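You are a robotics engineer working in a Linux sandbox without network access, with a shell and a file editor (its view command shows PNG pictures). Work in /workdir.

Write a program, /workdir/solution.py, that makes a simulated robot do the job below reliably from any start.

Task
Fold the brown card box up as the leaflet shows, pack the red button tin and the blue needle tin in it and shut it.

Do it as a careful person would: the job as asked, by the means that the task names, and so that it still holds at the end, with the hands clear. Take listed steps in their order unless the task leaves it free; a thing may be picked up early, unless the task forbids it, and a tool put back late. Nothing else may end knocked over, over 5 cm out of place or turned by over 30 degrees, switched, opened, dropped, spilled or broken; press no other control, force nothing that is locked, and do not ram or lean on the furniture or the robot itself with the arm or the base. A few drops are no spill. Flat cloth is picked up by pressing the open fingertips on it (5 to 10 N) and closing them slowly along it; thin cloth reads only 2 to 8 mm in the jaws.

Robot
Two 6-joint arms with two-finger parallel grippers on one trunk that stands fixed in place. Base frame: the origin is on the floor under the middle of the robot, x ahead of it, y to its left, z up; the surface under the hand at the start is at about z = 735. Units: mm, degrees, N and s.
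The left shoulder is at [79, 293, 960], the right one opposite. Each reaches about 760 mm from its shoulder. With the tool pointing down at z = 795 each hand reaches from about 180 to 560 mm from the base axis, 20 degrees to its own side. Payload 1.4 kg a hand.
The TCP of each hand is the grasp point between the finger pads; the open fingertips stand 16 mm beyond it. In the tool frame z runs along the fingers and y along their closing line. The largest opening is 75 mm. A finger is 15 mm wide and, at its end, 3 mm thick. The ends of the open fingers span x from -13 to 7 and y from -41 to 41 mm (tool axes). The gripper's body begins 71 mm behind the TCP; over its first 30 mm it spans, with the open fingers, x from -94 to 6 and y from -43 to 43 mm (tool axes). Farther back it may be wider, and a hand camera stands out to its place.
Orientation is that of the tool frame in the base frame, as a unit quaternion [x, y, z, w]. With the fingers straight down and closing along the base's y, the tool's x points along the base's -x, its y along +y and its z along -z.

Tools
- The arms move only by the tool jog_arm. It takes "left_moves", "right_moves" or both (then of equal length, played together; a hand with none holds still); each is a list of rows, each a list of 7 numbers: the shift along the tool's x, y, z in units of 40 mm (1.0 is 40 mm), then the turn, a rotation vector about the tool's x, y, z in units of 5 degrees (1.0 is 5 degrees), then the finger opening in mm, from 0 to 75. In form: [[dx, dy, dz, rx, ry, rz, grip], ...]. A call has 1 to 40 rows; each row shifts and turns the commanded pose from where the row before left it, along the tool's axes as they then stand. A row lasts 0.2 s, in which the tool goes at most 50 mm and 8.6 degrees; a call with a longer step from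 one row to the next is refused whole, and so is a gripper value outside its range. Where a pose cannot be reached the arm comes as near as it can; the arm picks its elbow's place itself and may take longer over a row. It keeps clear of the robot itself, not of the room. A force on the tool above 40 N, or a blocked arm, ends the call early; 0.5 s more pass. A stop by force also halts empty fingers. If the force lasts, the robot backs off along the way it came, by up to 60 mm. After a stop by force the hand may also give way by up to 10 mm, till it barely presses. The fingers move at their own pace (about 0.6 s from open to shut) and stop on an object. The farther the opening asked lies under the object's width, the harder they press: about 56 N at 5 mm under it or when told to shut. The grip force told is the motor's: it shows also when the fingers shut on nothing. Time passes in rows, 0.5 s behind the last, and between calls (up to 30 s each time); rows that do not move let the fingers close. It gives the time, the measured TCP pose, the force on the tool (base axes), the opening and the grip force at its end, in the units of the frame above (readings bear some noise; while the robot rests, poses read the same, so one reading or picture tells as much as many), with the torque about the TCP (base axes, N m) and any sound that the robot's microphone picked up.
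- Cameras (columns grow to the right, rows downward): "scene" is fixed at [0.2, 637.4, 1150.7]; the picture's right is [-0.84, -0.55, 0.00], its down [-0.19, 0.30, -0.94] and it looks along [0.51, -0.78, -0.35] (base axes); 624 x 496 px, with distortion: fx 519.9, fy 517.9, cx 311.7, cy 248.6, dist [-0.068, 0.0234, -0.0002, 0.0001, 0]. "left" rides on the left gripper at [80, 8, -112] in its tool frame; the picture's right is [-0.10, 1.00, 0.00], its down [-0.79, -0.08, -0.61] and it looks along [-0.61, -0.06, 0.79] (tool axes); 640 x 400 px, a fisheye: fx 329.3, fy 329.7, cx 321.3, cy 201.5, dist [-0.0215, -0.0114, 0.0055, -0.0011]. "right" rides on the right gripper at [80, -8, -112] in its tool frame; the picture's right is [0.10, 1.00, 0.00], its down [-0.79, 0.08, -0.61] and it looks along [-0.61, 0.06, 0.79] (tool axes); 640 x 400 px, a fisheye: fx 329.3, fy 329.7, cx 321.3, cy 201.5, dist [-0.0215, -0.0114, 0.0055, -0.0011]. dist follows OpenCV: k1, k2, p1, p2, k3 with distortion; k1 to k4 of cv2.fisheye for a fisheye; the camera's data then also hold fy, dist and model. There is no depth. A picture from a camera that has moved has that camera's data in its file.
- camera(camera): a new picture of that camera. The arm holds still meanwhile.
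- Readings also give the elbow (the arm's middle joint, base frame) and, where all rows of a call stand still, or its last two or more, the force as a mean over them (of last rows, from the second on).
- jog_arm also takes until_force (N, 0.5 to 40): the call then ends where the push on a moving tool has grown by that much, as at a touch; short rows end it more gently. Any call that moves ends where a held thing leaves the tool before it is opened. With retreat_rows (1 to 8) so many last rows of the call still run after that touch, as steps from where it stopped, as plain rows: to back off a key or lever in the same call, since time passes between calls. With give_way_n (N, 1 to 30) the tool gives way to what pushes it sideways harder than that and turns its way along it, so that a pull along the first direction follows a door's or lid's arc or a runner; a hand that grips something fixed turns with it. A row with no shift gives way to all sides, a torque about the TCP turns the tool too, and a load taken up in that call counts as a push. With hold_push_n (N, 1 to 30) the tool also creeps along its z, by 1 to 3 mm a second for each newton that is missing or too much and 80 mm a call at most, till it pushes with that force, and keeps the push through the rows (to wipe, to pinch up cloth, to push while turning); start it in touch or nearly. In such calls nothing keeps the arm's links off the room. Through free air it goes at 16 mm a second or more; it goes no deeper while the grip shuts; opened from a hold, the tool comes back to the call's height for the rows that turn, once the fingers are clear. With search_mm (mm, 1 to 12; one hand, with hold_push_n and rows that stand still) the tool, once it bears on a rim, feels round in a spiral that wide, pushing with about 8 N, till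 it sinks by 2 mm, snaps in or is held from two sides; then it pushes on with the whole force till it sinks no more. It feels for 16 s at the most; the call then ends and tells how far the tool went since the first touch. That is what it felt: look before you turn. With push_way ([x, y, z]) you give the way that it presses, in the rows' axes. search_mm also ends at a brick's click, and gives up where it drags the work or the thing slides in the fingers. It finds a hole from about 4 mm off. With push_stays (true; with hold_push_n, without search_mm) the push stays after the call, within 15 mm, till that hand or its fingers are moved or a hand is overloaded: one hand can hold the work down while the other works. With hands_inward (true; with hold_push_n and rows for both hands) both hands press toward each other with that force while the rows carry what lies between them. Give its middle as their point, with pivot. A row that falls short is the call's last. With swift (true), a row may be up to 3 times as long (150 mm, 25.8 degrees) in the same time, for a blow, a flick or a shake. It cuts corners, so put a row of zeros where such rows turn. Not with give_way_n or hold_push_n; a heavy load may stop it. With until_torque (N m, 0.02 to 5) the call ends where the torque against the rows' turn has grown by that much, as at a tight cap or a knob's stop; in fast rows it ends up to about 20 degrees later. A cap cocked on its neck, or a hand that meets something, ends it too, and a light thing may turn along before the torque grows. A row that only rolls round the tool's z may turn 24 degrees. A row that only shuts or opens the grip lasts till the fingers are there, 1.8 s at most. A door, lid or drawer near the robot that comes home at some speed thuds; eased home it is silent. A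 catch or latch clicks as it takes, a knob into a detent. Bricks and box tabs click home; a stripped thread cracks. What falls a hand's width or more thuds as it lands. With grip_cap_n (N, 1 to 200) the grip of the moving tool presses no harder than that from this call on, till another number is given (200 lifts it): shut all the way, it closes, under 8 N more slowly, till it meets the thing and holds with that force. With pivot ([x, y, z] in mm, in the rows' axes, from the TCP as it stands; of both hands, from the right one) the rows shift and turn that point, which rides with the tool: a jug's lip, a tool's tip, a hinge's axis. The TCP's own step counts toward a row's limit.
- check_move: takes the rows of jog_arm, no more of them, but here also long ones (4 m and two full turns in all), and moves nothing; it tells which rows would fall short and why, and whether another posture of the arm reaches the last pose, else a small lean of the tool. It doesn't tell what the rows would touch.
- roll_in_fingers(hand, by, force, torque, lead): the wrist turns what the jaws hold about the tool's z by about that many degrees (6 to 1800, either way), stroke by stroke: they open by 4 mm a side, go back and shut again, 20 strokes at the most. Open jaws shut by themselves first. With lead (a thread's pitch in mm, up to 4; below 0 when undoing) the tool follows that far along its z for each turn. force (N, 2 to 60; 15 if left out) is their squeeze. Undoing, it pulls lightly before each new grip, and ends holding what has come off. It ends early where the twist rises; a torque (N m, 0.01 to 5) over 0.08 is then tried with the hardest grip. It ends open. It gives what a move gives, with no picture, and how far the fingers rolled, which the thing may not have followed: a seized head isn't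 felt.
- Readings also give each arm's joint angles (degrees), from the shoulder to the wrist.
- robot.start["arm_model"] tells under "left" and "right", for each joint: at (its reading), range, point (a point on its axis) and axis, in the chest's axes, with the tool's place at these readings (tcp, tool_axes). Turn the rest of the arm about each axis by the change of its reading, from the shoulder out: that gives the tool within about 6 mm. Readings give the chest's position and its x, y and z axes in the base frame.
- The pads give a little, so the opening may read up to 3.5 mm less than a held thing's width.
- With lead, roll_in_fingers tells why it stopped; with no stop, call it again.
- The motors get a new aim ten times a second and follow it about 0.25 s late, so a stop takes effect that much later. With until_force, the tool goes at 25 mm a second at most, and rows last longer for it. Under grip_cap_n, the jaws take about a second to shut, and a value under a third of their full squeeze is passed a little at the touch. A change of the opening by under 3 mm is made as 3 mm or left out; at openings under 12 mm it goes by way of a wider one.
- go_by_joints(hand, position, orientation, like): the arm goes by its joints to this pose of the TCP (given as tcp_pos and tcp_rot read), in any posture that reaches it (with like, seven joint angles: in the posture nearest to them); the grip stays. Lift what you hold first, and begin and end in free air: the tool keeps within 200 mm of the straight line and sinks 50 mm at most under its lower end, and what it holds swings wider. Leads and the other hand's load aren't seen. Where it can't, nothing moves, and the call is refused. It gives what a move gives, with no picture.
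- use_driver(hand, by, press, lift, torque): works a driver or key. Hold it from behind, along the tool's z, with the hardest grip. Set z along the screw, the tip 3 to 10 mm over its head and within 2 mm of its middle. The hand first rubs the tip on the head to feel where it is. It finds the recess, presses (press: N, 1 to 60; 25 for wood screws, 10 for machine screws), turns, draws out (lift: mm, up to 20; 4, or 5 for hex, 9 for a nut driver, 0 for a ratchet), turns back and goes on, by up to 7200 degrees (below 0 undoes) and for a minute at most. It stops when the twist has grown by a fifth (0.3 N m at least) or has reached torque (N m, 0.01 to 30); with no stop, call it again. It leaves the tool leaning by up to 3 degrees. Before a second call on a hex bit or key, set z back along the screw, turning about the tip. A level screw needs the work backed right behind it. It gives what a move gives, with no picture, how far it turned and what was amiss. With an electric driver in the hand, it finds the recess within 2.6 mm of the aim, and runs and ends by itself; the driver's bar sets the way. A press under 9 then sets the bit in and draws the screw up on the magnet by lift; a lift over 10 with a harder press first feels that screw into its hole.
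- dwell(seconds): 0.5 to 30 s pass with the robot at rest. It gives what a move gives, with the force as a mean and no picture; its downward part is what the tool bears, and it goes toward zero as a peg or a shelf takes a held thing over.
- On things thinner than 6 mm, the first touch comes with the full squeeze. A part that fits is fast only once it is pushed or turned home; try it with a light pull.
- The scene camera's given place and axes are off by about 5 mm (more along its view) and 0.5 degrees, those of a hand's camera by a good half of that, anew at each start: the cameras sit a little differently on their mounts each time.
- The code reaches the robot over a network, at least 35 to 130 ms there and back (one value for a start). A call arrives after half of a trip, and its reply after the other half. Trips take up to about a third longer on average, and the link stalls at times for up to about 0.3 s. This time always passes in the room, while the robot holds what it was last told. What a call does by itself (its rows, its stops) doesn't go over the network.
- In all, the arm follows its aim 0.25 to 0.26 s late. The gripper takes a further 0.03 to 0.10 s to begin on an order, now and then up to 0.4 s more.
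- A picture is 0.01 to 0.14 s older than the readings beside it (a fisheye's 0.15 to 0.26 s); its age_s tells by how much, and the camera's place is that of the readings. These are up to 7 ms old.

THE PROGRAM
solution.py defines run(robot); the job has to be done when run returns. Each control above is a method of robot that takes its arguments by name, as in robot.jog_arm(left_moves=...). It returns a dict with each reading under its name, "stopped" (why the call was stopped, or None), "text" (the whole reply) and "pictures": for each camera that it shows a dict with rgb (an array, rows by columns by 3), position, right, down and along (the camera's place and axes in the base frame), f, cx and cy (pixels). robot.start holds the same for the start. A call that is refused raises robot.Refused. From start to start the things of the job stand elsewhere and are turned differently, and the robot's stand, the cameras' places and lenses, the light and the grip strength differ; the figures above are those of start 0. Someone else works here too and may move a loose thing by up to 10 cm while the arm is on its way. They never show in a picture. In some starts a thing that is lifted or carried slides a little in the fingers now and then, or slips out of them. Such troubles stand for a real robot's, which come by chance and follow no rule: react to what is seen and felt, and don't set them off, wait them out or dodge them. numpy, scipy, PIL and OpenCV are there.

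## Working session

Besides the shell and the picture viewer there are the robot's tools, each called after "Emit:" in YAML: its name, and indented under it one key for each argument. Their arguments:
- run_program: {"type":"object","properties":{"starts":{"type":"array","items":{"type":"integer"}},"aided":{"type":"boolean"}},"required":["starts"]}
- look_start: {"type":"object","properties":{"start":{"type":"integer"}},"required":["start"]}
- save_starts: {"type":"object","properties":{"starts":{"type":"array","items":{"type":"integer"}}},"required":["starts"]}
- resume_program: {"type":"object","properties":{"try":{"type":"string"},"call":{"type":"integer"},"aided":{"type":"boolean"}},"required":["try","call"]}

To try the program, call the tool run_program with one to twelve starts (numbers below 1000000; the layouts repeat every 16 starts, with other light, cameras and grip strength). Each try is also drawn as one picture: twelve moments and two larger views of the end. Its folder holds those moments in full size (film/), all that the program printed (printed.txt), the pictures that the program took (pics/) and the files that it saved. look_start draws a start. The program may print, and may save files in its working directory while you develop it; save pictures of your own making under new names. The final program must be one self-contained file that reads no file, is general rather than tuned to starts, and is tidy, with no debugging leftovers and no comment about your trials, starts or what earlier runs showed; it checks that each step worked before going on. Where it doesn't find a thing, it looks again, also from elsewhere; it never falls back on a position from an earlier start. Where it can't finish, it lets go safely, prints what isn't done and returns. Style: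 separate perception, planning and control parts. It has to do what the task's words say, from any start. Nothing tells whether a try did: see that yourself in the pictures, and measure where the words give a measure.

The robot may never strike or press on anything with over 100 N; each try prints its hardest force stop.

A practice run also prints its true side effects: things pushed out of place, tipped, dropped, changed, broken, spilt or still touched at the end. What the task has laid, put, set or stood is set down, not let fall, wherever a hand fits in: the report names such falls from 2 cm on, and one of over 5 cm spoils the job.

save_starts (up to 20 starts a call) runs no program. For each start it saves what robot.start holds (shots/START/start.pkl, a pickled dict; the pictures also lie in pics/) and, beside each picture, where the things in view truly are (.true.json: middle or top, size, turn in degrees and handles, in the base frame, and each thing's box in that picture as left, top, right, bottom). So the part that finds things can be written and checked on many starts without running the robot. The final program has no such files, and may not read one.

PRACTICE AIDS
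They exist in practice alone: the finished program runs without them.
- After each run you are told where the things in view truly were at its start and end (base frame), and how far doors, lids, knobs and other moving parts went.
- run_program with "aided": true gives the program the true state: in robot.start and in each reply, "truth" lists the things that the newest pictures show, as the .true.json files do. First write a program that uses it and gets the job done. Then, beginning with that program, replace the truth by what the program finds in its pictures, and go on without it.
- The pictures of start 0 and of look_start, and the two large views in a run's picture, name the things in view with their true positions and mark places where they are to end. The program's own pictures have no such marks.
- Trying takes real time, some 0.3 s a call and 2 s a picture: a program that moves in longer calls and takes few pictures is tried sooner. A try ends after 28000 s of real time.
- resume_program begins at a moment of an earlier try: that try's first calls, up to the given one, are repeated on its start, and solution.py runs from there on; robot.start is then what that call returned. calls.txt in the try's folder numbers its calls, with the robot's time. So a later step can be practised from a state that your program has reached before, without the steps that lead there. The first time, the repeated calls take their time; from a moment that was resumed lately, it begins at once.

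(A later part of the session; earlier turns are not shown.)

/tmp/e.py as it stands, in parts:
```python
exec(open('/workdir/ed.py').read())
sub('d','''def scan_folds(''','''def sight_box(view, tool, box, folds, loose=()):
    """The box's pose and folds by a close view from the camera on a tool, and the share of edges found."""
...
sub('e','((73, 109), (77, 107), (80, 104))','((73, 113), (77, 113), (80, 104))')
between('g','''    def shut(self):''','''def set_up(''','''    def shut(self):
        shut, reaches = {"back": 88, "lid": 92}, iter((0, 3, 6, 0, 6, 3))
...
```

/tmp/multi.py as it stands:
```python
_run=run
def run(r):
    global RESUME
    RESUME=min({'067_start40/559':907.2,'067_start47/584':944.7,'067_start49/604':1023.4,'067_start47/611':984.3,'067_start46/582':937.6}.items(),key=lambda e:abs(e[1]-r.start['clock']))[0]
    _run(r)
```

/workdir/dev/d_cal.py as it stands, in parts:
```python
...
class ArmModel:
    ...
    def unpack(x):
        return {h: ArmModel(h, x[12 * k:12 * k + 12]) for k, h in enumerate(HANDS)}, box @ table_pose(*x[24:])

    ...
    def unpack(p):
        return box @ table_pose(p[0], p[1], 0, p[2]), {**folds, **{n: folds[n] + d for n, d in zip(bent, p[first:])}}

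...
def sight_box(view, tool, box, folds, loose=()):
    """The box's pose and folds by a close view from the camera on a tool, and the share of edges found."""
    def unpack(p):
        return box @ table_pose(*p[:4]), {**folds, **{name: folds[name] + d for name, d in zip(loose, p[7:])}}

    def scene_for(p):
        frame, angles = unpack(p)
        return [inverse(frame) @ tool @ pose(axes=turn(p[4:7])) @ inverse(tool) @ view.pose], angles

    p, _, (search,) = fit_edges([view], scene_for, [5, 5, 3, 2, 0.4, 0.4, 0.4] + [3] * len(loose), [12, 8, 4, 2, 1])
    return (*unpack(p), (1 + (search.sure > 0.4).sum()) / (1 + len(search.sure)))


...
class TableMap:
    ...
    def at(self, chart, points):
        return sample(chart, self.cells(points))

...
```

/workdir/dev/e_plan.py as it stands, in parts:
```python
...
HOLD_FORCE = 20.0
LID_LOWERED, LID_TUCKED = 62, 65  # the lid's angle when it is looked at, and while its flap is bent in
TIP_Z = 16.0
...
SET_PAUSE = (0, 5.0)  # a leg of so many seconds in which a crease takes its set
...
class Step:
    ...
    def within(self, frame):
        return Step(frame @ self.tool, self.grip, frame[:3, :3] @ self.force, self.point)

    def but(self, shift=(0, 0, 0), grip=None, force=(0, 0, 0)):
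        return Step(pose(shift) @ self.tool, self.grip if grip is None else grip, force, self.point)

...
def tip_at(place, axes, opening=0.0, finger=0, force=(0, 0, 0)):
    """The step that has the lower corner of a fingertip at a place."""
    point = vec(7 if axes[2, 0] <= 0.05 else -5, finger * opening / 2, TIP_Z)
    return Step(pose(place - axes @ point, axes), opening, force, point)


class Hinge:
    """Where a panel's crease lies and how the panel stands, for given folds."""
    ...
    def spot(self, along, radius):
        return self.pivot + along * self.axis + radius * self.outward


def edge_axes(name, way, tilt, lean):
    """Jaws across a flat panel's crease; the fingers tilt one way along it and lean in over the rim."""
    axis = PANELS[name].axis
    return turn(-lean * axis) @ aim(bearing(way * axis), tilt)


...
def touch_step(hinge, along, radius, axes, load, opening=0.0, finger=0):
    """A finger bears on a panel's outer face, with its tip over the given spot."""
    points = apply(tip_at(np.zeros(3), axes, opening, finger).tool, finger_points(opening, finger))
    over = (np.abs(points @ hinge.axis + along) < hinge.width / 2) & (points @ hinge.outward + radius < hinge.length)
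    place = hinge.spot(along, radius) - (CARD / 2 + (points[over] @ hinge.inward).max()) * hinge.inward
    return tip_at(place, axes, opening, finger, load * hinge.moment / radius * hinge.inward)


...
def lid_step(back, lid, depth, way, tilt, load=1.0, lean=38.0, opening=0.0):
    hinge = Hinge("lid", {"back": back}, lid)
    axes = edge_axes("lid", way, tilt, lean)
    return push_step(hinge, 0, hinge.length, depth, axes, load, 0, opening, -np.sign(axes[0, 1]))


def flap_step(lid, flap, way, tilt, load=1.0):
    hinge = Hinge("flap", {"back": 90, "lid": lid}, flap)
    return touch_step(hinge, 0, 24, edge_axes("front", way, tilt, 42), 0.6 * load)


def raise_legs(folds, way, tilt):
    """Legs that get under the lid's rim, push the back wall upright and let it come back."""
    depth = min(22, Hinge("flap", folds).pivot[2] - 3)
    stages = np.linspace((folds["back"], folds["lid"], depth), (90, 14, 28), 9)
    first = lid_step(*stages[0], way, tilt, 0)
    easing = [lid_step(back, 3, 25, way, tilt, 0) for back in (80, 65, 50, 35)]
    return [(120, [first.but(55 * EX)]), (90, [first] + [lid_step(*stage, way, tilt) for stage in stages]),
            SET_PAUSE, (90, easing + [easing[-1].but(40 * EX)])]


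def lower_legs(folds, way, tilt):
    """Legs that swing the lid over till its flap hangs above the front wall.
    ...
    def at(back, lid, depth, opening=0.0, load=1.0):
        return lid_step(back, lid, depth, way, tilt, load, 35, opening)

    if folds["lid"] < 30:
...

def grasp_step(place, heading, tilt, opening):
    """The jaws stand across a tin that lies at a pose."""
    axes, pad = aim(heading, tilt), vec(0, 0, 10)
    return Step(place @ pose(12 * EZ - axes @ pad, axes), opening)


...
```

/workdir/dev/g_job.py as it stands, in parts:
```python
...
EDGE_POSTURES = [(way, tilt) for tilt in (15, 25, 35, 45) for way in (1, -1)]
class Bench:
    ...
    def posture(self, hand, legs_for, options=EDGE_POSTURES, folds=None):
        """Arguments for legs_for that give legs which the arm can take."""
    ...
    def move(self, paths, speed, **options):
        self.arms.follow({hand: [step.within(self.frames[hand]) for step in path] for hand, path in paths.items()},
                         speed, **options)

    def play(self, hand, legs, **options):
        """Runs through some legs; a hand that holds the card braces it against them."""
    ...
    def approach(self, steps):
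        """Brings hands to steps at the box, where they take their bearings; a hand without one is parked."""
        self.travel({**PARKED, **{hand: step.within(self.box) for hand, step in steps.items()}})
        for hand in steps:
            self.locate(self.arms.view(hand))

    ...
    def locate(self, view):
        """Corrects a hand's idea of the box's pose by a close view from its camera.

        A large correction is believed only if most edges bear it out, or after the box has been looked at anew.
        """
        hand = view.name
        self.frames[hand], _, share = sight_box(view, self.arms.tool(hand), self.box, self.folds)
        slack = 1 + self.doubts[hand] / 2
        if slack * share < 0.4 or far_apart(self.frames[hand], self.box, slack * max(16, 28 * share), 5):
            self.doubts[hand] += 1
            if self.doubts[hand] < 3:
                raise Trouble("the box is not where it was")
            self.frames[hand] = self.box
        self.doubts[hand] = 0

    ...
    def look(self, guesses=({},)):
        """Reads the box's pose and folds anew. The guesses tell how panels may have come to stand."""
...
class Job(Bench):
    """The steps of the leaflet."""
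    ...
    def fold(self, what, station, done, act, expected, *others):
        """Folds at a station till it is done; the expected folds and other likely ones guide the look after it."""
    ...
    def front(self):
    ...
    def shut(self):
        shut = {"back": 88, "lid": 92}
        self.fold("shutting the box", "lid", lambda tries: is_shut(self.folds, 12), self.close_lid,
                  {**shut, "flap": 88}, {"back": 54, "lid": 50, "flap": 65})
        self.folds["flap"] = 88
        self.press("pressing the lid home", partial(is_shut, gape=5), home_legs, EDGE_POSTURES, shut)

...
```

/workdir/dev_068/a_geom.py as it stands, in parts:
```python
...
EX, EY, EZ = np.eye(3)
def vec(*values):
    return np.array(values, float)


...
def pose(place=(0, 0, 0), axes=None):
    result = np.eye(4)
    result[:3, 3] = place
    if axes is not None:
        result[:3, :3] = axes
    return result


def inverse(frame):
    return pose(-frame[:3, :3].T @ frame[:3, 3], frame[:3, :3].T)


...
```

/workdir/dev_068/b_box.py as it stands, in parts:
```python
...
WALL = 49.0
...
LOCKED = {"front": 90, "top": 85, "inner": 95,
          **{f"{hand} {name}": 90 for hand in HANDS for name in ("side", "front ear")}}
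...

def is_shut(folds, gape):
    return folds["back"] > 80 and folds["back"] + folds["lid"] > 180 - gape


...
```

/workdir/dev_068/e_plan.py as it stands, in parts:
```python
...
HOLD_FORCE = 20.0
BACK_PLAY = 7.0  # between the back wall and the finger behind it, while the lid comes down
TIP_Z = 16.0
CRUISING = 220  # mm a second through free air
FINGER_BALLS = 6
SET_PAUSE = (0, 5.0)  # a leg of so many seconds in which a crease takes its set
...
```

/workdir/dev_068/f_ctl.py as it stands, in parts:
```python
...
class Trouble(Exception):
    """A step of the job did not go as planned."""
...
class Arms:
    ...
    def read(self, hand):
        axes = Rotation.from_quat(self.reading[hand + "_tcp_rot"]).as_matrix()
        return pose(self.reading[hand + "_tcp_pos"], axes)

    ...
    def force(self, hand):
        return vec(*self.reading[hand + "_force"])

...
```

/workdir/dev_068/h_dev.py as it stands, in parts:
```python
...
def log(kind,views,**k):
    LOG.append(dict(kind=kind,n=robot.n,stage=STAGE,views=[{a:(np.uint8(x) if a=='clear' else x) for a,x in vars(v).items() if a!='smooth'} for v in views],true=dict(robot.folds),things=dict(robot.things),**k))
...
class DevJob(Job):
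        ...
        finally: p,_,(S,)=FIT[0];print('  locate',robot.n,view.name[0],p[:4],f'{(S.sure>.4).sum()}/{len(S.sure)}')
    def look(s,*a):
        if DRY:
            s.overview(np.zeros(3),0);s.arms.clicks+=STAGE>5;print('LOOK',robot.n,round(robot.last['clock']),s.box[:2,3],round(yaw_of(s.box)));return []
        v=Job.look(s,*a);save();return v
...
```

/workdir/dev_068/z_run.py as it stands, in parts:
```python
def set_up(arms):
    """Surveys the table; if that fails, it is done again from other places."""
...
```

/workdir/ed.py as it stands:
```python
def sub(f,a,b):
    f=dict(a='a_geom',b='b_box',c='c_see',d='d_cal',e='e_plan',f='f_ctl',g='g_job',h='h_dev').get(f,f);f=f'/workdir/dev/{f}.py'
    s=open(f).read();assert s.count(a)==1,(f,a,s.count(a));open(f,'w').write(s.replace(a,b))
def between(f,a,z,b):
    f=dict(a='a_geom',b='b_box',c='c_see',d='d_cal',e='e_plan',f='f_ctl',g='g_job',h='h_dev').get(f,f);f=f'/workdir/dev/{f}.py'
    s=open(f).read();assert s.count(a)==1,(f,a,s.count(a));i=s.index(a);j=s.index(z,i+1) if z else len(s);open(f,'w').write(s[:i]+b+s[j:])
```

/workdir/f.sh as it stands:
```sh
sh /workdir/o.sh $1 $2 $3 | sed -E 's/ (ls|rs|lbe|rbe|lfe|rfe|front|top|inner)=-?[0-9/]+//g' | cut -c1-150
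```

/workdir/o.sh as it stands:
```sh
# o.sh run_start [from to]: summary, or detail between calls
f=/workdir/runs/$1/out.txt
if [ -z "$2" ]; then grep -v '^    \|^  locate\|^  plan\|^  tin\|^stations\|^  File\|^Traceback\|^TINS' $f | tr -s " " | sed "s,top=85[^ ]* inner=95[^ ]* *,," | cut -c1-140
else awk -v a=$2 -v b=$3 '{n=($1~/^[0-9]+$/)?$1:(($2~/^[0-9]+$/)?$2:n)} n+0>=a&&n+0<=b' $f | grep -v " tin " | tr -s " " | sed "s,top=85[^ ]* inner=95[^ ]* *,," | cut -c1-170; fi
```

Emit:
resume_program:
  try: "067_start46"
  call: 582
  aided: true

```text
start 46: the program ran to its end; ended at 1071 s after 95 calls; force stops 0; side effects: none; picture: runs/069_start46/film.png
truly, at the start (base frame, mm): brown card box middle [400.0, -67.0, 736.0], turned -121.0 degrees; red button tin middle [341.0, 190.0, 744.0], turned -90.0 degrees; brown card box inside top [401.0, -68.0, 738.0], turned -121.0 degrees; blue needle tin middle [346.0, -268.0, 744.0], turned -83.0 degrees; brown card box left front ear middle [364.0, 72.0, 736.0], turned to -0.0 degrees (shut 90.0, open 0.0); brown card box wall top middle [289.0, -1.0, 736.0], turned to -0.0 degrees (shut 90.0, open 0.0); brown card box inner wall middle [266.0, 13.0, 736.0], turned to 0.0 degrees (shut 90.0, open 0.0); brown card box front wall middle [313.0, -15.0, 736.0], turned to -0.0 degrees (shut 90.0, open 0.0); brown card box left side middle [452.0, 19.0, 736.0], turned to -0.0 degrees (shut 90.0, open 0.0); brown card box right side middle [348.0, -154.0, 736.0], turned to -0.0 degrees (shut 90.0, open 0.0); brown card box right back ear middle [434.0, -206.0, 736.0], turned to 0.0 degrees (shut 90.0, open 0.0); brown card box right front ear middle [260.0, -101.0, 736.0], turned to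 -0.0 degrees (shut 90.0, open 0.0); brown card box left back ear middle [538.0, -33.0, 736.0], turned to 0.0 degrees (shut 90.0, open 0.0); brown card box back wall middle [487.0, -120.0, 736.0], turned to -0.0 degrees (shut 90.0, open 0.0); brown card box right lid wing middle [525.0, -248.0, 736.0], turned to 0.0 degrees (shut 90.0, open 0.0); brown card box lid middle [569.0, -169.0, 736.0], turned to 0.0 degrees (shut 90.0, open 0.0)
truly, at the end (base frame, mm): brown card box middle [412.0, 42.0, 736.0], turned -161.0 degrees; brown card box wall top middle [388.0, 111.0, 786.0], turned to 89.2 degrees (shut 90.0, open 0.0); brown card box lid flap middle [390.0, 104.0, 765.0], turned to 87.2 degrees (shut 90.0, open 0.0); brown card box front wall middle [387.0, 115.0, 761.0], turned to 89.4 degrees (shut 90.0, open 0.0); brown card box inner wall middle [389.0, 108.0, 761.0], turned to 90.0 degrees (shut 90.0, open 0.0); brown card box lid middle [414.0, 35.0, 785.0], turned to 92.5 degrees (shut 90.0, open 0.0); brown card box right back ear middle [389.0, -43.0, 761.0], turned to 91.0 degrees (shut 90.0, open 0.0); brown card box right lid wing middle [345.0, 15.0, 767.0], turned to 89.4 degrees (shut 90.0, open 0.0); brown card box right side middle [339.0, 17.0, 761.0], turned to 89.2 degrees (shut 90.0, open 0.0); brown card box back wall middle [438.0, -31.0, 761.0], turned to 87.6 degrees (shut 90.0, open 0.0); brown card box left side middle [485.0, 67.0, 761.0], turned to 89.2 degrees (shut 90.0, open 0.0); small orange t-shirt middle [551.0, 518.0, 766.0], its own corners (two of the hem, then the upper outer ends) [[519.0, 507.0, 744.0], [545.0, 500.0, 736.0], [609.0, 432.0, 736.0], [524.0, 618.0, 737.0]], the middle of its top edge [595.0, 535.0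, 737.0], 21% lying open
truly, parts that move: brown card box left front ear turns from 90 (shut) to 0 (open) degrees: -0 at the start, -0 to -0 on the way, -0 at the end; brown card box wall top turns from 90 (shut) to 0 (open) degrees: -0 at the start, -0 to 89.2 on the way, 89.2 at the end; brown card box inner wall turns from 90 (shut) to 0 (open) degrees: 0 at the start, 0 to 90.7 on the way, 90 at the end; brown card box front wall turns from 90 (shut) to 0 (open) degrees: -0 at the start, -0 to 89.4 on the way, 89.4 at the end; brown card box left side turns from 90 (shut) to 0 (open) degrees: -0 at the start, -0 to 90 on the way, 89.2 at the end; brown card box right side turns from 90 (shut) to 0 (open) degrees: -0 at the start, -0 to 89.5 on the way, 89.2 at the end; brown card box right back ear turns from 90 (shut) to 0 (open) degrees: 0 at the start, 0 to 91.8 on the way, 91 at the end; brown card box right front ear turns from 90 (shut) to 0 (open) degrees: -0 at the start, -0 to 89.6 on the way, 89.6 at the end
```

```bash
cd /workdir && sh f.sh 069_start46 640 662; python3 - <<'E'
s=open('/tmp/e.py').read()
i=s.index("between('g','''    def shut(self):'''")
s="exec(open('/workdir/ed.py').read())\n"+s[i:].replace("'''def set_up('''","None").replace('''- 90


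\'\'\')''','''- 90
\'\'\')''')
exec(s)
E
tail -5 dev/g_job.py; head -4 dev/z_run.py; sh mk.sh </dev/null; python3 dev/dry.py 10 | tail -7 | cut -c1-150; sh mk.sh < /tmp/multi.py
```

```text
 locate 642 r [ 7.8 -4.3 3.4 0.5] 49/77
 locate 643 l [ 0.4 -0.6 -2.4 0. ] 114/239
 644 l [-69.9 2.3 50.5] e[1.6 2.3 1.5] F[0 2 9] <413 40 736 y-71 t0>
 645 r [ 42.3 -1.4 152.5] e[-1.9 -1.4 0.1] F[ 1 -2 0] <413 40 737 y-71 t0> back=91 lid=20
 646 r [26.1 -2.1 91.8] e[-1.9 -2.1 2.3] F[-1 -4 2] <413 40 736 y-71 t0> lid=52
 647 l [-114.9 1.2 60.7] e[ 0.6 1.2 -0.3] F[ 1 2 -3] 
 648 r [20.4 -2.1 83.8] e[-0.5 -2.1 1.4] F[1 1 3] lid=60
 649 l [-92.8 -0.7 98. ] e[-0.8 -0.7 -0.6] F[-1 0 1] 
 650 l [-57. 0.4 75.7] e[1.6 0.4 2. ] F[-5 -1 0] r [15.7 -2.3 71.2] e[-0.1 -2.3 -0.7] F[ 3 -5 4] <412 42 736 y-71 t0> back=88 flap=105 lid=74
 651 l [-64.2 0.9 52. ] e[1.7 0.9 2.3] F[-2 0 1] r [11.9 -2.1 58.3] e[ 0. -2.1 2.3] F[ 3 -6 6] flap=93 lid=85
 652 l [-105.9 1. 74.8] e[-0. 1. 0.1] F[ 2 2 -2] r [13. -1.5 55.7] e[ 1.1 -1.5 -2. ] F[ 0 -4 1] flap=91 lid=88
 653 r [13.4 -1.5 51.2] e[ 2.1 -1.5 -1. ] F[ 1 -4 3] flap=87 lid=92
 655 r [15.3 -1.1 58.3] e[-1.1 -1.1 -3.9] F[ 0 1 -1] 
 656 r [ 36.6 -0.8 119.6] e[ 0.2 -0.8 -2.6] F[ 0 3 -1] 
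LOOK 662 t1046 [411 58 y-68]<412 42 y-71> q0.93 back=88/88 lid=93/92 flap=63/87
        frame, folds, share = max(sightings, key=lambda sighting: sighting[2])
        if share < 0.3:
            return LID_LOWERED
        self.frames[hand] = frame
        return folds["back"] + folds["lid"] - 90
def set_up(arms):
    """Surveys the table; if that fails, it is done again from other places."""
    for shift in LOOKOUT_SHIFTS:
        try:
  descent 16 {'right': np.float64(24.0), 'left': np.float64(16.0)}
LOOK 426 679 [400.  60.] -68
  descent 16 {'left': np.float64(19.0)}
LOOK 438 695 [400.  60.] -68
DONE
real 34 cpu 34 checks 87
```

```bash
cd /workdir && printf '\n\n' >> dev/g_job.py; sh mk.sh < /tmp/multi.py; cp /tmp/multi.py dev/multi.txt
```

```text
(no output)
```

Emit:
resume_program:
  try: "067_start47"
  call: 584
  aided: true

```text
start 47: the program ran to its end; ended at 1245 s after 185 calls; force stops 0; side effects: none; picture: runs/070_start47/film.png
truly, at the start (base frame, mm): brown card box middle [436.0, 18.0, 736.0], turned -71.0 degrees; red button tin middle [403.0, 270.0, 744.0], turned -58.0 degrees; brown card box inside top [437.0, 19.0, 738.0], turned -71.0 degrees; blue needle tin middle [393.0, -268.0, 744.0], turned -95.0 degrees; brown card box inner wall middle [287.0, -32.0, 736.0], turned to 0.0 degrees (shut 90.0, open 0.0); brown card box wall top middle [313.0, -23.0, 736.0], turned to -0.0 degrees (shut 90.0, open 0.0); brown card box left front ear middle [306.0, 81.0, 736.0], turned to -0.0 degrees (shut 90.0, open 0.0); brown card box front wall middle [340.0, -14.0, 736.0], turned to -0.0 degrees (shut 90.0, open 0.0); brown card box right front ear middle [371.0, -110.0, 736.0], turned to -0.0 degrees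 (shut 90.0, open 0.0); brown card box left side middle [403.0, 114.0, 736.0], turned to -0.0 degrees (shut 90.0, open 0.0); brown card box right side middle [468.0, -78.0, 736.0], turned to -0.0 degrees (shut 90.0, open 0.0); brown card box left back ear middle [499.0, 146.0, 736.0], turned to 0.0 degrees (shut 90.0, open 0.0); brown card box back wall middle [532.0, 51.0, 736.0], turned to -0.0 degrees (shut 90.0, open 0.0); brown card box right back ear middle [563.0, -45.0, 736.0], turned to 0.0 degrees (shut 90.0, open 0.0); brown card box left lid wing middle [596.0, 168.0, 736.0], turned to 0.0 degrees (shut 90.0, open 0.0); brown card box lid middle [622.0, 81.0, 736.0], turned to 0.0 degrees (shut 90.0, open 0.0)
truly, at the end (base frame, mm): brown card box middle [403.0, 39.0, 736.0], turned -170.0 degrees; red button tin middle [431.0, 66.0, 747.0], turned 162.0 degrees; brown card box inside top [404.0, 37.0, 738.0], turned -170.0 degrees; blue needle tin middle [378.0, 34.0, 747.0], turned 100.0 degrees; brown card box right lid wing middle [343.0, -41.0, 843.0], turned to 88.2 degrees (shut 90.0, open 0.0); brown card box lid flap middle [413.0, -16.0, 928.0], turned to 27.5 degrees (shut 90.0, open 0.0); brown card box lid middle [418.0, -47.0, 845.0], turned to 52.2 degrees (shut 90.0, open 0.0); brown card box right back ear middle [367.0, -42.0, 761.0], turned to 88.6 degrees (shut 90.0, open 0.0); brown card box right side middle [328.0, 26.0, 761.0], turned to 89.1 degrees (shut 90.0, open 0.0); brown card box left lid wing middle [484.0, -17.0, 843.0], turned to 94.1 degrees (shut 90.0, open 0.0); brown card box back wall middle [418.0, -51.0, 756.0], turned to 52.7 degrees (shut 90.0, open 0.0); brown card box wall top middle [391.0, 112.0, 786.0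], turned to 87.9 degrees (shut 90.0, open 0.0); brown card box front wall middle [391.0, 115.0, 761.0], turned to 89.4 degrees (shut 90.0, open 0.0); brown card box inner wall middle [392.0, 108.0, 762.0], turned to 91.2 degrees (shut 90.0, open 0.0); brown card box left back ear middle [464.0, -25.0, 761.0], turned to 89.9 degrees (shut 90.0, open 0.0); brown card box left side middle [479.0, 52.0, 761.0], turned to 89.7 degrees (shut 90.0, open 0.0)
truly, parts that move: brown card box inner wall turns from 90 (shut) to 0 (open) degrees: 0 at the start, -1 to 102.8 on the way, 91.2 at the end; brown card box wall top turns from 90 (shut) to 0 (open) degrees: -0 at the start, -1.3 to 96.1 on the way, 87.9 at the end; brown card box left front ear turns from 90 (shut) to 0 (open) degrees: -0 at the start, -74.5 to 143.5 on the way, 89.6 at the end; brown card box front wall turns from 90 (shut) to 0 (open) degrees: -0 at the start, -0 to 90.6 on the way, 89.4 at the end; brown card box right front ear turns from 90 (shut) to 0 (open) degrees: -0 at the start, -69.9 to 143.5 on the way, 89.6 at the end; brown card box left side turns from 90 (shut) to 0 (open) degrees: -0 at the start, -0 to 159.6 on the way, 89.7 at the end; brown card box right side turns from 90 (shut) to 0 (open) degrees: -0 at the start, -0 to 158.2 on the way, 89.1 at the end; brown card box left back ear turns from 90 (shut) to 0 (open) degrees: 0 at the start, -74.5 to 164.8 on the way, 89.9 at the end
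```

```bash
cd /workdir && sh o.sh 070_start47; sh f.sh 070_start47 584 680 | sed -n '/locate.* r /,/^LOOK/p' | tail -22
```

```text
 carry blue [386.2 31.8 735.7]
 haul [386. 23. 766.] [386. 25. 766.] [386. 26. 766.] [386. 28. 766.] [387. 30. 766.]
LOOK 603 t973 [401 54 y-66]<405 53 y-66> q0.65 rbe=106/94
SIGHT 625 60.1/59.3 [ 4.2 1. -0.7] <406 51 y-67> 93,56,66:0.61 92,58,66:0.64 91,59,65:0.65 88,63,65:0.60 94,68,65:0.55 90,74,65:0.64
LOOK 638 t1018 [396 69 y-70]<398 66 y-69> q0.73 back=47/51 lid=50/47 flap=43/45 lbe=87/89 rbe=106/89
SIGHT 653 85.6/85.0 [ 5.2 2.7 -0.4] <400 64 y-69> 92,53,43:0.28 91,58,44:0.30 94,64,43:0.37 93,67,43:0.39 90,70,43:0.38 93,82,46:0.81
LOOK 666 t1071 [393 53 y-75]<397 51 y-75> q0.69 back=51/52 lid=50/51 flap=57/45 rbe=107/91
shutting the box: the box is not where it was
LOOK 685 t1104 [400 46 y-75]<397 51 y-75> q0.66 back=54/52 lid=50/51 flap=46/45 lw=90/95 rbe=97/91
SIGHT 700 54.5/54.9 [-2.6 3.4 -2.3] <397 56 y-75> 85,60,49:0.75 84,60,49:0.74 83,61,49:0.72 89,65,46:0.55 92,68,46:0.69 86,75,48:0.49
LOOK 713 t1147 [394 59 y-77]<395 57 y-76> q0.70 back=52/52 lid=51/51 flap=30/27 lbe=87/89 rbe=88/89
SIGHT 728 82.5/82.2 [4.9 0.7 0.6] <396 55 y-76> 89,50,30:0.25 94,59,30:0.35 92,62,30:0.40 89,64,30:0.35 91,71,30:0.34 95,78,29:1.00
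LOOK 741 t1200 [403 58 y-78]<401 55 y-77> q0.75 back=51/52 lid=51/52 flap=34/33
SIGHT 756 86.9/86.5 [ 4.6 -1.2 0. ] <402 54 y-77> 90,50,34:0.26 93,58,34:0.36 91,61,34:0.38 89,64,34:0.37 89,69,34:0.32 94,83,35:0.98
LOOK 769 t1245 [405 41 y-82]<403 39 y-80> q0.71 back=51/53 lid=52/52 flap=28/28 lbe=84/90
<run_path>.Unfinished: shutting the box

real 509 cpu 93 checks 30
 629 r [ 2.9 2.5 63.2] e[-8.5 2.5 10.8] F[ 1 -4 8] flap=27 lid=80
 631 r [12.3 2.6 67.7] e[-7. 2.6 5.3] F[-2 5 0] <402 67 736 y-66 t0> flap=42 lid=78
 632 r [ 40.7 0.4 121.8] e[-0.7 0.4 -0.5] F[ 0 0 -2] <401 68 736 y-66 t0> back=67 flap=44 lid=55
LOOK 638 t1018 [396 69 y-70]<398 66 y-69> q0.73 back=47/51 lid=50/47 flap=43/45
 locate 645 r [ 0.3 -2.4 0.4 0.4] 84/102
 locate 646 l [ 1.8 -6. -0.8 0.1] 147/270
 647 l [-70.9 0.5 49.1] e[0.6 0.5 0.1] F[1 1 9] <400 64 736 y-69 t0> back=51 lid=47
 648 r [67.4 -3.4 62.5] e[-3.5 -3.4 1.8] F[ 2 -1 0] back=89 lid=52
 649 r [20.1 -2.2 98.7] e[-7.9 -2.2 9.1] F[ 0 2 10] back=84 lid=69
 650 l [-115.1 1.2 61. ] e[0.4 1.2 0. ] F[ 1 1 -2] 
 651 r [12.6 -3. 95.6] e[-8.2 -3. 13.2] F[ 2 2 14] w73.9/0.0N back=90 lid=84
 652 l [-93. -0.4 97.9] e[-1. -0.4 -0.7] F[-1 -2 0] 
SIGHT 653 85.6/85.0 [ 5.2 2.7 -0.4] <400 64 y-69> 92,53,43:0.28 91,58,44:0.30 94,64,43:0.37 93,67,43:0.39 90,70,43:0.38 93,82,46:0.81
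 654 l [-53. -0.4 79.6] e[ 5.6 -0.4 5.9] F[-3 -2 2] r [ 29.2 -2.2 103.1] e[-6.8 -2.2 3.9] F[0 2 2] <408 47 736 y-70 t0> back=84 flap=84 lid=69
 655 l [-60. 1.1 55.8] e[5.9 1.1 6.2] F[-1 -1 1] r [20.5 -2.7 97.9] e[-1.7 -2.7 13.7] F[10 -2 19] back=91 flap=85 lid=73
 656 l [-105.9 0. 73.8] e[ 0. 0. -0.9] F[ 2 1 -3] r [18.7 -1.2 93.8] e[-2.4 -1.2 11.5] F[ 5 0 18] <408 48 736 y-70 t0> flap=39 lid=85
 657 r [18.4 -1.1 92.9] e[-0.6 -1.1 13.8] F[ 8 -6 21] w73.9/0.1N <408 49 736 y-70 t0> flap=36
 659 r [22. 0.3 96.9] e[-5. 0.3 7.7] F[-1 4 4] <409 49 736 y-70 t0> flap=38
 660 r [ 47.6 -1.5 148.2] e[-1.3 -1.5 -1. ] F[ 0 -1 -2] <408 50 736 y-70 t0> back=68 flap=44 lid=57
LOOK 666 t1071 [393 53 y-75]<397 51 y-75> q0.69 back=51/52 lid=50/51 flap=57/45
 locate 673 r [ 5.9 11.1 -2. -5.9] 16/59
shutting the box: the box is not where it was
```

```bash
cd /workdir; sh f.sh 070_start47 611 632; echo; sh f.sh 070_start47 690 707; grep "plan" runs/070_start47/out.txt | head
```

```text
 locate 617 r [ 9.9 1.2 2.4 -1.9] 57/89
 locate 618 l [ 2.4 -1.9 -1.8 -0.3] 116/238
 619 l [-71.6 0.2 49.8] e[-0.1 0.2 0.8] F[ 1 0 10] <407 49 736 y-67 t0> flap=65 lw=96
 620 r [ 43.2 -1.3 153.7] e[-1. -1.3 1.2] F[2 7 1] <407 49 737 y-67 t0> back=91 lid=21
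 621 r [25.6 -0.5 93.7] e[-2.4 -0.5 4.2] F[1 1 2] <407 49 736 y-67 t0> lid=52
 622 l [-118.3 1.7 60.3] e[-2.8 1.7 -0.7] F[ 0 -1 -2] 
 623 r [19.8 -0.7 85.6] e[-1. -0.7 3.2] F[0 1 4] <406 51 736 y-67 t0> lid=59
 624 l [-95. -2.4 96.7] e[-3. -2.4 -2. ] F[-2 -3 1] 
SIGHT 625 60.1/59.3 [ 4.2 1. -0.7] <406 51 y-67> 93,56,66:0.61 92,58,66:0.64 91,59,65:0.65 88,63,65:0.60 94,68,65:0.55 90,74,65:0.64
 626 l [-59.7 -1.3 72.9] e[-1.1 -1.3 -0.8] F[-5 -2 0] r [14.5 -0.4 83.2] e[-3.7 -0.4 5.5] F[3 2 4] <404 55 736 y-67 t0> flap=105
 627 l [-65.7 1. 50.1] e[0.2 1. 0.4] F[-1 0 0] r [ 7.8 0.7 70.7] e[-4.4 0.7 12.4] F[ 6 -1 10] <404 60 736 y-67 t0> flap=110 lid=69
 628 l [-110.2 0.8 70.8] e[-4.3 0.8 -3.9] F[ 2 2 -4] r [ 4.9 2.4 67.1] e[-7. 2.4 11. ] F[1 0 7] <401 68 736 y-66 t0> back=86 flap=38 lid=77
 629 r [ 2.9 2.5 63.2] e[-8.5 2.5 10.8] F[ 1 -4 8] flap=27 lid=80
 631 r [12.3 2.6 67.7] e[-7. 2.6 5.3] F[-2 5 0] <402 67 736 y-66 t0> flap=42 lid=78
 632 r [ 40.7 0.4 121.8] e[-0.7 0.4 -0.5] F[ 0 0 -2] <401 68 736 y-66 t0> back=67 flap=44 lid=55

 locate 692 r [-1.1 7.1 -0. -3.4] 38/117
 locate 693 l [-5.5 -8.5 0.4 -0.8] 159/268
 694 l [-72.3 -0.3 48.7] e[-0.8 -0.3 -0.3] F[ 0 -1 10] <397 51 736 y-75 t0> back=52 lid=51
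 695 r [66.1 -1.5 63. ] e[-4.8 -1.5 2.3] F[ 0 2 -2] back=81 lid=54
 696 r [28.4 -1.9 87.2] e[ 0.4 -1.9 -2.4] F[ 0 4 -2] lid=61
 697 l [-116.1 2.4 61.1] e[-0.6 2.4 0.1] F[ 1 3 -2] back=82
 698 r [21.9 -1.4 84. ] e[ 1.1 -1.4 1.7] F[ 2 -4 4] <397 56 736 y-75 t0>
 699 l [-92.6 0.7 98.9] e[-0.6 0.7 0.3] F[-1 0 1] 
SIGHT 700 54.5/54.9 [-2.6 3.4 -2.3] <397 56 y-75> 85,60,49:0.75 84,60,49:0.74 83,61,49:0.72 89,65,46:0.55 92,68,46:0.69 86,75,48:0.49
 701 l [-60.6 -1.2 72.7] e[-2. -1.2 -1. ] F[-5 -2 -1] r [12. -1.7 77.1] e[-3.6 -1.7 5.1] F[5 2 6] back=90 flap=101
 702 l [-65.6 -1.3 48.7] e[ 0.3 -1.3 -1. ] F[-3 0 1] r [ 4.8 -1. 66.5] e[-6.8 -1. 11.6] F[ 6 -5 9] <397 59 736 y-74 t0> flap=103 lid=71
 703 l [-108.9 -0.3 71.7] e[-3. -0.3 -3. ] F[ 0 1 -4] r [ 3.2 1.8 62.8] e[-8.2 1.8 10.1] F[ 0 -2 7] <396 67 736 y-74 t0> back=86 flap=31 lid=79
 704 r [ 3.7 2.1 57.5] e[-7.7 2.1 11.4] F[-1 -1 8] <397 65 736 y-74 t0> flap=11 lid=84
 706 r [14.7 0.6 59.2] e[-4.6 0.6 3.1] F[-2 3 -1] <397 57 736 y-75 t0> flap=27
 707 r [ 40.7 -2. 113.7] e[-0.6 -2. -2.4] F[-1 2 -2] back=68 lid=57
```

```bash
cd /workdir && cat > /tmp/e.py <<'E'
exec(open('/workdir/ed.py').read())
sub('d','''from the camera on a tool, and the share of edges found."""''','''from the camera on a tool, and which edges were found."""''')
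sub('d','''    return (*unpack(p), (1 + (search.sure > 0.4).sum()) / (1 + len(search.sure)))''','''    return (*unpack(p), search.sure > 0.4)''')
sub('g','''        self.frames[hand], _, share = sight_box(view, self.arms.tool(hand), self.box, self.folds)
        slack = 1 + self.doubts[hand] / 2
''','''        self.frames[hand], _, found = sight_box(view, self.arms.tool(hand), self.box, self.folds)
        slack, share = 1 + self.doubts[hand] / 2, (1 + found.sum()) / (1 + len(found))
''')
sub('b','''def is_shut(folds, gape):
    return folds["back"] > 80 and folds["back"] + folds["lid"] > 180 - gape
''','''def droop(folds):
    """How far the lid has come down from upright."""
    return folds["back"] + folds["lid"] - 90


def is_shut(folds, gape):
    return folds["back"] > 80 and droop(folds) > 90 - gape
''')
between('e','LID_LOWERED, LID_TUCKED =','TIP_Z =','''BACK_PLAY = 7.0  # between the back wall and the finger behind it, while the lid comes down
LID_LOWERED, LID_READY, LID_TUCKED = 62, 65, 80  # the lid's droop before, while and after its flap is tucked in
FLAP_RIM_X = -59.0  # where the flap's rim is to pass the front wall
''')
between('e','def flap_step(','def raise_legs(','''def flap_step(lid, flap, way, tilt, load=1.0):
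    hinge = Hinge("flap", {"back": 90, "lid": lid}, flap)
    return touch_step(hinge, 0, 28, edge_axes("front", way, tilt, 42), 0.6 * load)


''')
between('e','''        return lid_step(back, lid, depth, way, tilt, load, 35, opening)
''','def grasp_step(','''        return lid_step(back, lid, depth, way, tilt, load, 35, opening).within(pose(BACK_PLAY * EX))

    if folds["lid"] < 30:
        start = (folds["back"], folds["lid"], 25)
        raising = [at(*start, load=0)] + [at(*stage) for stage in np.linspace(start, (91, 18, 35), 5)]
        sliding = [at(91, 24, 58, 30), at(91, 30, 80, 60), at(91, 38, 80, 75), at(91, 46, 80, 75)]
    else:  # a lid that has been down before is limp; it draws the back wall up if it is stroked toward its rim
        start = (folds["back"], min(folds["lid"], 50), 97)
        raising, sliding = [at(*stage, 75, 0) for stage in np.linspace(start, (90, 50, 80), 6)], []
    return [(120, [raising[0].but(-25 * Hinge("lid", folds).inward + 10 * EX)]), (90, raising),
            (70, sliding + [at(90, 54, 80, 75)]), (40, [closing_step(lid, way, tilt) for lid in (58, LID_LOWERED)])]


def closing_step(lid, way, tilt, push=0.0):
    """The lid's hand goes on from the end of the lowering; it also pushes toward the front."""
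    step = lid_step(90, lid, 80, way, tilt, lean=np.interp(lid, (70, 90), (35, 28)), opening=75)
    return step.but(BACK_PLAY * EX, force=step.force - push * EX)


def tuck_legs(flap, way, tilt):
    """Legs that hold the front wall down, leave it, rise before the lid, bend its flap in and leave that."""
    axes = edge_axes("front", way, tilt, 40)
    press = tip_at(vec(-71.5, 0, WALL), axes, 8, -np.sign(axes[0, 1]), (4, 0, -14))
    bending = [flap_step(LID_READY + 2, angle, way, tilt, np.interp(angle, (flap, 100), (0, 1)))
               for angle in np.linspace(flap - 25, 116, 8)]
    tucked = tucking_step(LID_TUCKED, 0, way, tilt)
    return [(40, [press.but(), press.but(-2 * EZ), press]),
            (80, [press.but(), press.but(8 * EZ - 5 * EX), press.but(12 * EZ - 44 * EX)]),
            (80, [press.but(50 * EZ - 40 * EX)]),
            (50, [bending[0].but(-25 * EX)] + bending),
            (60, [tucked.but(6 * EZ - 10 * EX), tucked.but(25 * EZ - 40 * EX)])]


def tucking_step(lid, reach, way, tilt):
    """The finger keeps the flap bent in, by reach mm more, and follows it down as far as the front wall's top."""
    lid = min(lid + 1, 77)
    return flap_step(lid, 184 - lid, way, tilt).within(pose(reach * EX))


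''')
between('g','''    def shut(self):''',None,'''    def shut(self):
        shut = {"back": 88, "lid": 92}
        self.fold("shutting the box", "lid", lambda tries: is_shut(self.folds, 12), self.close_lid,
                  {**shut, "flap": 88}, {"back": 54, "lid": 50, "flap": 65})
        self.folds["flap"] = 88
        self.press("pressing the lid home", partial(is_shut, gape=5), home_legs, EDGE_POSTURES, shut)

    def close_lid(self):
        """One hand lowers the lid; the other steadies the box and then tucks the flap in."""
        rear, fore = self.lid_hand, self.front_hand
        rear_posture = self.posture(rear, partial(lower_legs, self.folds), folds=LOCKED)
        fore_posture = self.posture(fore, partial(tuck_legs, self.folds["flap"]), folds=LOCKED)
        closing = partial(closing_step, way=rear_posture[0], tilt=rear_posture[1])
        lowering = lower_legs(self.folds, *rear_posture)
        press, leave, ready, (_, bending), parting = tuck_legs(min(self.folds["flap"], 65), *fore_posture)
        self.approach({rear: lowering[0][1][0], fore: press[1][0].but(17 * EZ)})
        self.frames[rear] = self.box  # the back of the lid tells that hand little about the box's pose
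        self.play(fore, [press])
        self.play(rear, lowering[1:3])
        self.play(fore, [leave])
        self.play(rear, lowering[3:])
        self.play(fore, [ready])
        ordered = LID_LOWERED + LID_READY - droop(self.sight_lid(LID_LOWERED, self.folds["flap"]))
        self.move({rear: [closing(ordered)]}, 30)
        self.move({fore: bending, rear: [closing(ordered, push=0.8 * step.force[0]) for step in bending]}, 50)
        home = closing(self.sink_flap(ordered, closing, fore_posture) + 7)
        self.play(fore, [parting])
        self.play(rear, [(30, [home]), SET_PAUSE,
                         (30, [home.but(12 * EZ + 5 * EX)]), (80, [home.but(70 * EZ + 25 * EX)])])

    def sink_flap(self, ordered, closing, posture):
        """Lowers the lid look by look, keeping the flap's rim behind the front wall. Returns the droop last ordered."""
        lid, reach = LID_READY, 0.0
        for _ in range(8):
            folds = self.sight_lid(lid, 180 - lid)
            flap = Hinge("flap", folds)
            lack = FLAP_RIM_X - flap.spot(0, flap.length)[0]
            if droop(folds) > LID_TUCKED - 2:
                if lack > 16:
                    break
                return ordered
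            reach = np.clip(reach + np.clip(0.6 * lack, -2, 5), -4, 14)
            drop = min(7, LID_TUCKED + 2 - droop(folds), 100 - ordered) * (lack < 5)
            ordered, lid = ordered + drop, droop(folds) + drop
            self.move({self.front_hand: [tucking_step(lid, reach, *posture)],
                       self.lid_hand: [closing(ordered, push=3)]}, 20)
        raise Trouble("the flap has not gone in")

    def sight_lid(self, lid, flap):
        """The folds of a lid that droops about so far, as the front hand sees them; it takes its bearings, too."""
        hand = self.front_hand
        view, tool = self.arms.view(hand), self.arms.tool(hand)
        guesses = [{**self.folds, "back": 90, "lid": lid + more, "flap": flap - less}
                   for more, less in product((0, -5, 5, -10, 10), (0, 20))]
        sightings = (sight_box(view, tool, self.frames[hand], guess, ("back", "lid", "flap")) for guess in guesses)
        self.frames[hand], folds, _ = max(sightings, key=lambda sighting: (sighting[2] - 0.3).sum())
        return folds


''')
between('h','''    def sight_lid(s,hand):''','''    def look(s,*a):''','''    def sight_lid(s,lid,flap):
        if DRY: return {**s.folds,'back':90,'lid':lid,'flap':flap}
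        g=sight_box;seen=[];hand=s.front_hand
        def f(view,tool,box,folds,loose):
            if not seen: log('lid',[view],box=box,folds=dict(folds),tool=tool)
            seen.append(g(view,tool,box,folds,loose));return seen[-1]
        B=s.frames[hand];globals()['sight_box']=f
        try: F=Job.sight_lid(s,lid,flap)
        finally: globals()['sight_box']=g
        T=robot.folds;rim=lambda f:Hinge('flap',f).spot(0,37.5)[0];q=[x[2] for x in seen if x[1] is F][0]
        print('SIGHT',robot.n,f"droop {droop(F):.0f}/{droop(T):.0f} rim {rim(F):.0f}/{rim(T):.0f}",*[f'{k}={F[k]:.0f}/{T[k]:.0f}' for k in('back','flap')],(inverse(B)@s.frames[hand])[:3,3],f'{q.sum()}/{len(q)}');return F
''')
E
python3 /tmp/e.py
sh mk.sh </dev/null; python3 dev/dry.py 10 | tail -7 | cut -c1-150; sh mk.sh < dev/multi.txt
```

```text
  descent 16 {'right': np.float64(31.0), 'left': np.float64(16.0)}
LOOK 428 680 [400.  60.] -68
  descent 16 {'left': np.float64(19.0)}
LOOK 440 697 [400.  60.] -68
DONE
real 30 cpu 31 checks 87
```

Emit:
resume_program:
  try: "067_start47"
  call: 584
  aided: true

```text
start 47: the program ran to its end; ended at 1256 s after 213 calls; force stops 0; side effects: none; picture: runs/071_start47/film.png
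truly, at the start (base frame, mm): brown card box middle [436.0, 18.0, 736.0], turned -71.0 degrees; red button tin middle [403.0, 270.0, 744.0], turned -58.0 degrees; brown card box inside top [437.0, 19.0, 738.0], turned -71.0 degrees; blue needle tin middle [393.0, -268.0, 744.0], turned -95.0 degrees; brown card box inner wall middle [287.0, -32.0, 736.0], turned to 0.0 degrees (shut 90.0, open 0.0); brown card box wall top middle [313.0, -23.0, 736.0], turned to -0.0 degrees (shut 90.0, open 0.0); brown card box left front ear middle [306.0, 81.0, 736.0], turned to -0.0 degrees (shut 90.0, open 0.0); brown card box front wall middle [340.0, -14.0, 736.0], turned to -0.0 degrees (shut 90.0, open 0.0); brown card box right front ear middle [371.0, -110.0, 736.0], turned to -0.0 degrees (shut 90.0, open 0.0); brown card box left side middle [403.0, 114.0, 736.0], turned to -0.0 degrees (shut 90.0, open 0.0); brown card box right side middle [468.0, -78.0, 736.0], turned to -0.0 degrees (shut 90.0, open 0.0); brown card box left back ear middle [499.0, 146.0, 736.0], turned to 0.0 degrees (shut 90.0, open 0.0); brown card box back wall middle [532.0, 51.0, 736.0], turned to -0.0 degrees (shut 90.0, open 0.0); brown card box right back ear middle [563.0, -45.0, 736.0], turned to 0.0 degrees (shut 90.0, open 0.0); brown card box left lid wing middle [596.0, 168.0, 736.0], turned to 0.0 degrees (shut 90.0, open 0.0); brown card box lid middle [622.0, 81.0, 736.0], turned to 0.0 degrees (shut 90.0, open 0.0)
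truly, at the end (base frame, mm): brown card box middle [407.0, 57.0, 736.0], turned -157.0 degrees; brown card box wall top middle [379.0, 124.0, 786.0], turned to 88.1 degrees (shut 90.0, open 0.0); brown card box lid flap middle [382.0, 117.0, 765.0], turned to 86.9 degrees (shut 90.0, open 0.0); brown card box front wall middle [377.0, 127.0, 761.0], turned to 89.4 degrees (shut 90.0, open 0.0); brown card box inner wall middle [380.0, 121.0, 762.0], turned to 91.1 degrees (shut 90.0, open 0.0); brown card box lid middle [410.0, 50.0, 785.0], turned to 92.7 degrees (shut 90.0, open 0.0); brown card box right back ear middle [391.0, -30.0, 761.0], turned to 89.5 degrees (shut 90.0, open 0.0); brown card box right lid wing middle [342.0, 25.0, 767.0], turned to 88.1 degrees (shut 90.0, open 0.0); brown card box back wall middle [438.0, -15.0, 761.0], turned to 87.4 degrees (shut 90.0, open 0.0); brown card box right side middle [337.0, 27.0, 761.0], turned to 89.3 degrees (shut 90.0, open 0.0); brown card box left side middle [478.0, 86.0, 761.0], turned to 89.7 degrees (shut 90.0, open 0.0)
truly, parts that move: brown card box inner wall turns from 90 (shut) to 0 (open) degrees: 0 at the start, 0 to 91.1 on the way, 91.1 at the end; brown card box wall top turns from 90 (shut) to 0 (open) degrees: -0 at the start, -0 to 88.3 on the way, 88.1 at the end; brown card box left front ear turns from 90 (shut) to 0 (open) degrees: -0 at the start, -0 to -0 on the way, -0 at the end; brown card box front wall turns from 90 (shut) to 0 (open) degrees: -0 at the start, -0 to 90.2 on the way, 89.4 at the end; brown card box right front ear turns from 90 (shut) to 0 (open) degrees: -0 at the start, -0 to 89.8 on the way, 89.6 at the end; brown card box left side turns from 90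 (shut) to 0 (open) degrees: -0 at the start, -0 to 89.8 on the way, 89.7 at the end; brown card box right side turns from 90 (shut) to 0 (open) degrees: -0 at the start, -0 to 89.3 on the way, 89.3 at the end; brown card box left back ear turns from 90 (shut) to 0 (open) degrees: 0 at the start, 0 to 97.7 on the way, 90.1 at the end
```

```bash
cd /workdir && sh f.sh 071_start47 611 680 | head -50;  sh o.sh 071_start47 | tail -4
```

```text
 locate 617 r [-0.1 -0. 2.4 -0.4] 48/90
 locate 618 l [ 2.1 -1.6 -1.6 -0.2] 108/240
 619 l [-70.5 0.4 50.5] e[1. 0.4 1.5] F[ 0 0 10] <408 51 736 y-67 t0> flap=65
 620 r [ 49.8 -1.4 154.1] e[-1.4 -1.4 1.7] F[1 8 1] <408 51 737 y-67 t0> back=91 lid=18
 621 r [33.1 -0.4 93.9] e[-1.9 -0.4 4.4] F[1 0 4] <408 51 736 y-67 t0> lid=47
 622 l [-117.9 2.1 59.9] e[-2.4 2.1 -1.1] F[ 1 2 -2] 
 623 r [26.8 -0.3 86.6] e[-3.1 -0.3 4.2] F[ 1 -3 3] lid=55
 624 l [-111.3 -0.3 98.4] e[ 0.2 -0.3 -0.6] F[-1 -1 -1] 
SIGHT 625 droop 56/56 rim -76/-74 back=91/91 flap=63/65 [ 5.3 0.8 -1.8] 125/200
 626 r [22.5 -0.5 77. ] e[-3. -0.5 3. ] F[ 1 -2 3] lid=64
 627 l [-56.1 -1.1 78.1] e[ 0.8 -1.1 1.3] F[-4 -2 2] r [22.2 -0.5 76.4] e[-3.3 -0.5 2.4] F[ 2 -5 2] <408 50 736 y-67 t0> back=89 flap=113 lid=68
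SIGHT 628 droop 66/66 rim -58/-54 back=87/89 flap=103/113 [ 2.8 3.2 -0.6] 93/132
 629 l [-60.5 -2.2 63.4] e[ 1.8 -2.2 2.2] F[-4 -3 4] r [20.7 -0.1 69.3] e[-2.1 -0.1 2.6] F[ 2 -4 2] back=87 lid=76
SIGHT 630 droop 71/73 rim -58/-54 back=89/87 flap=109/113 [-2.1 -0.5 0.1] 97/125
 631 l [-63.2 -1.7 54.5] e[ 2. -1.7 1.5] F[0 0 1] r [18.8 -0.1 64.4] e[-2.4 -0.1 5.2] F[ 3 -4 4] flap=106 lid=79
SIGHT 632 droop 76/77 rim -54/-59 back=84/88 flap=109/106 [ 1.2 0.6 -0.6] 107/130
 633 l [-66.3 -1.8 53.6] e[ 0.9 -1.8 0.6] F[-3 -2 4] r [17.3 -0.5 59.8] e[-3.1 -0.5 7.7] F[ 4 -5 7] back=89 lid=81
SIGHT 634 droop 89/80 rim -85/-59 back=96/89 flap=70/106 [-2.4 -4.2 5.6] 87/111
shutting the box: the flap has not gone in
LOOK 646 t1020 [408 48 y-69]<407 53 y-68> q0.68 back=52/50 lid=46/46 flap=64/66
 locate 653 r [-0.1 -5. -0.6 1.1] 43/65
 locate 654 l [-2.5 -4.3 -2.2 -1.2] 169/297
 655 l [-68.5 0.2 51.2] e[3. 0.2 2.2] F[ 1 2 10] <409 50 736 y-68 t0> back=50 lid=46
 656 r [39.5 1. 91.1] e[ 1.6 1. -1.7] F[0 5 0] back=80 flap=66 lid=57
 657 r [35.5 0.7 87.2] e[ 0.4 0.7 -2.3] F[0 2 3] lid=60
 658 l [-114.7 3.1 59.7] e[ 0.8 3.1 -1.3] F[ 2 3 -2] 
 659 r [29.2 -0.2 81.4] e[-0.6 -0.2 -1. ] F[ 0 -1 2] back=83 lid=65
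 660 l [-111.1 1.5 96.4] e[ 0.4 1.5 -2.6] F[ 1 0 -2] 
SIGHT 661 droop 58/58 rim -71/-70 back=88/83 flap=72/66 [ 1.3 -0.4 -0.1] 124/166
 662 r [26.4 -0.5 74.4] e[ 0.4 -0.5 -0.7] F[0 1 3] lid=70
 663 l [-52.3 0.7 80.6] e[4.5 0.7 3.9] F[-3 -1 0] r [24.2 -1.2 74.4] e[-1.8 -1.2 -0.8] F[ 2 -4 2] <412 42 736 y-68 t0> back=85 flap=94 lid=73
SIGHT 664 droop 87/68 rim -69/-63 back=95/85 flap=95/94 [ 6.8 -1.2 4.5] 77/101
 665 l [-103.2 2.6 77.9] e[ 0.9 2.6 -0.1] F[ 2 2 -3] <412 43 736 y-68 t0> flap=66
 666 r [23.2 -1.3 67.3] e[-0. -1.3 -0.7] F[1 1 3] lid=78
 668 r [28.3 -0.3 77.1] e[ 0.1 -0.3 -2.8] F[ 0 0 -1] lid=70
 669 r [ 47.2 0.9 133.5] e[-1. 0.9 -4.5] F[ 0 0 -2] back=67 lid=56
LOOK 675 t1062 [405 45 y-70]<409 42 y-69> q0.71 back=47/50 lid=50/46 flap=66/66
LOOK 782 t1231 [406 58 y-68]<407 57 y-67> q0.92 back=88/87 lid=93/92 flap=64/87
LOOK 797 t1256 [406 55 y-67]<407 57 y-67> q0.86 back=86/87 lid=94/93
DONE
real 495 cpu 85 checks 36
```

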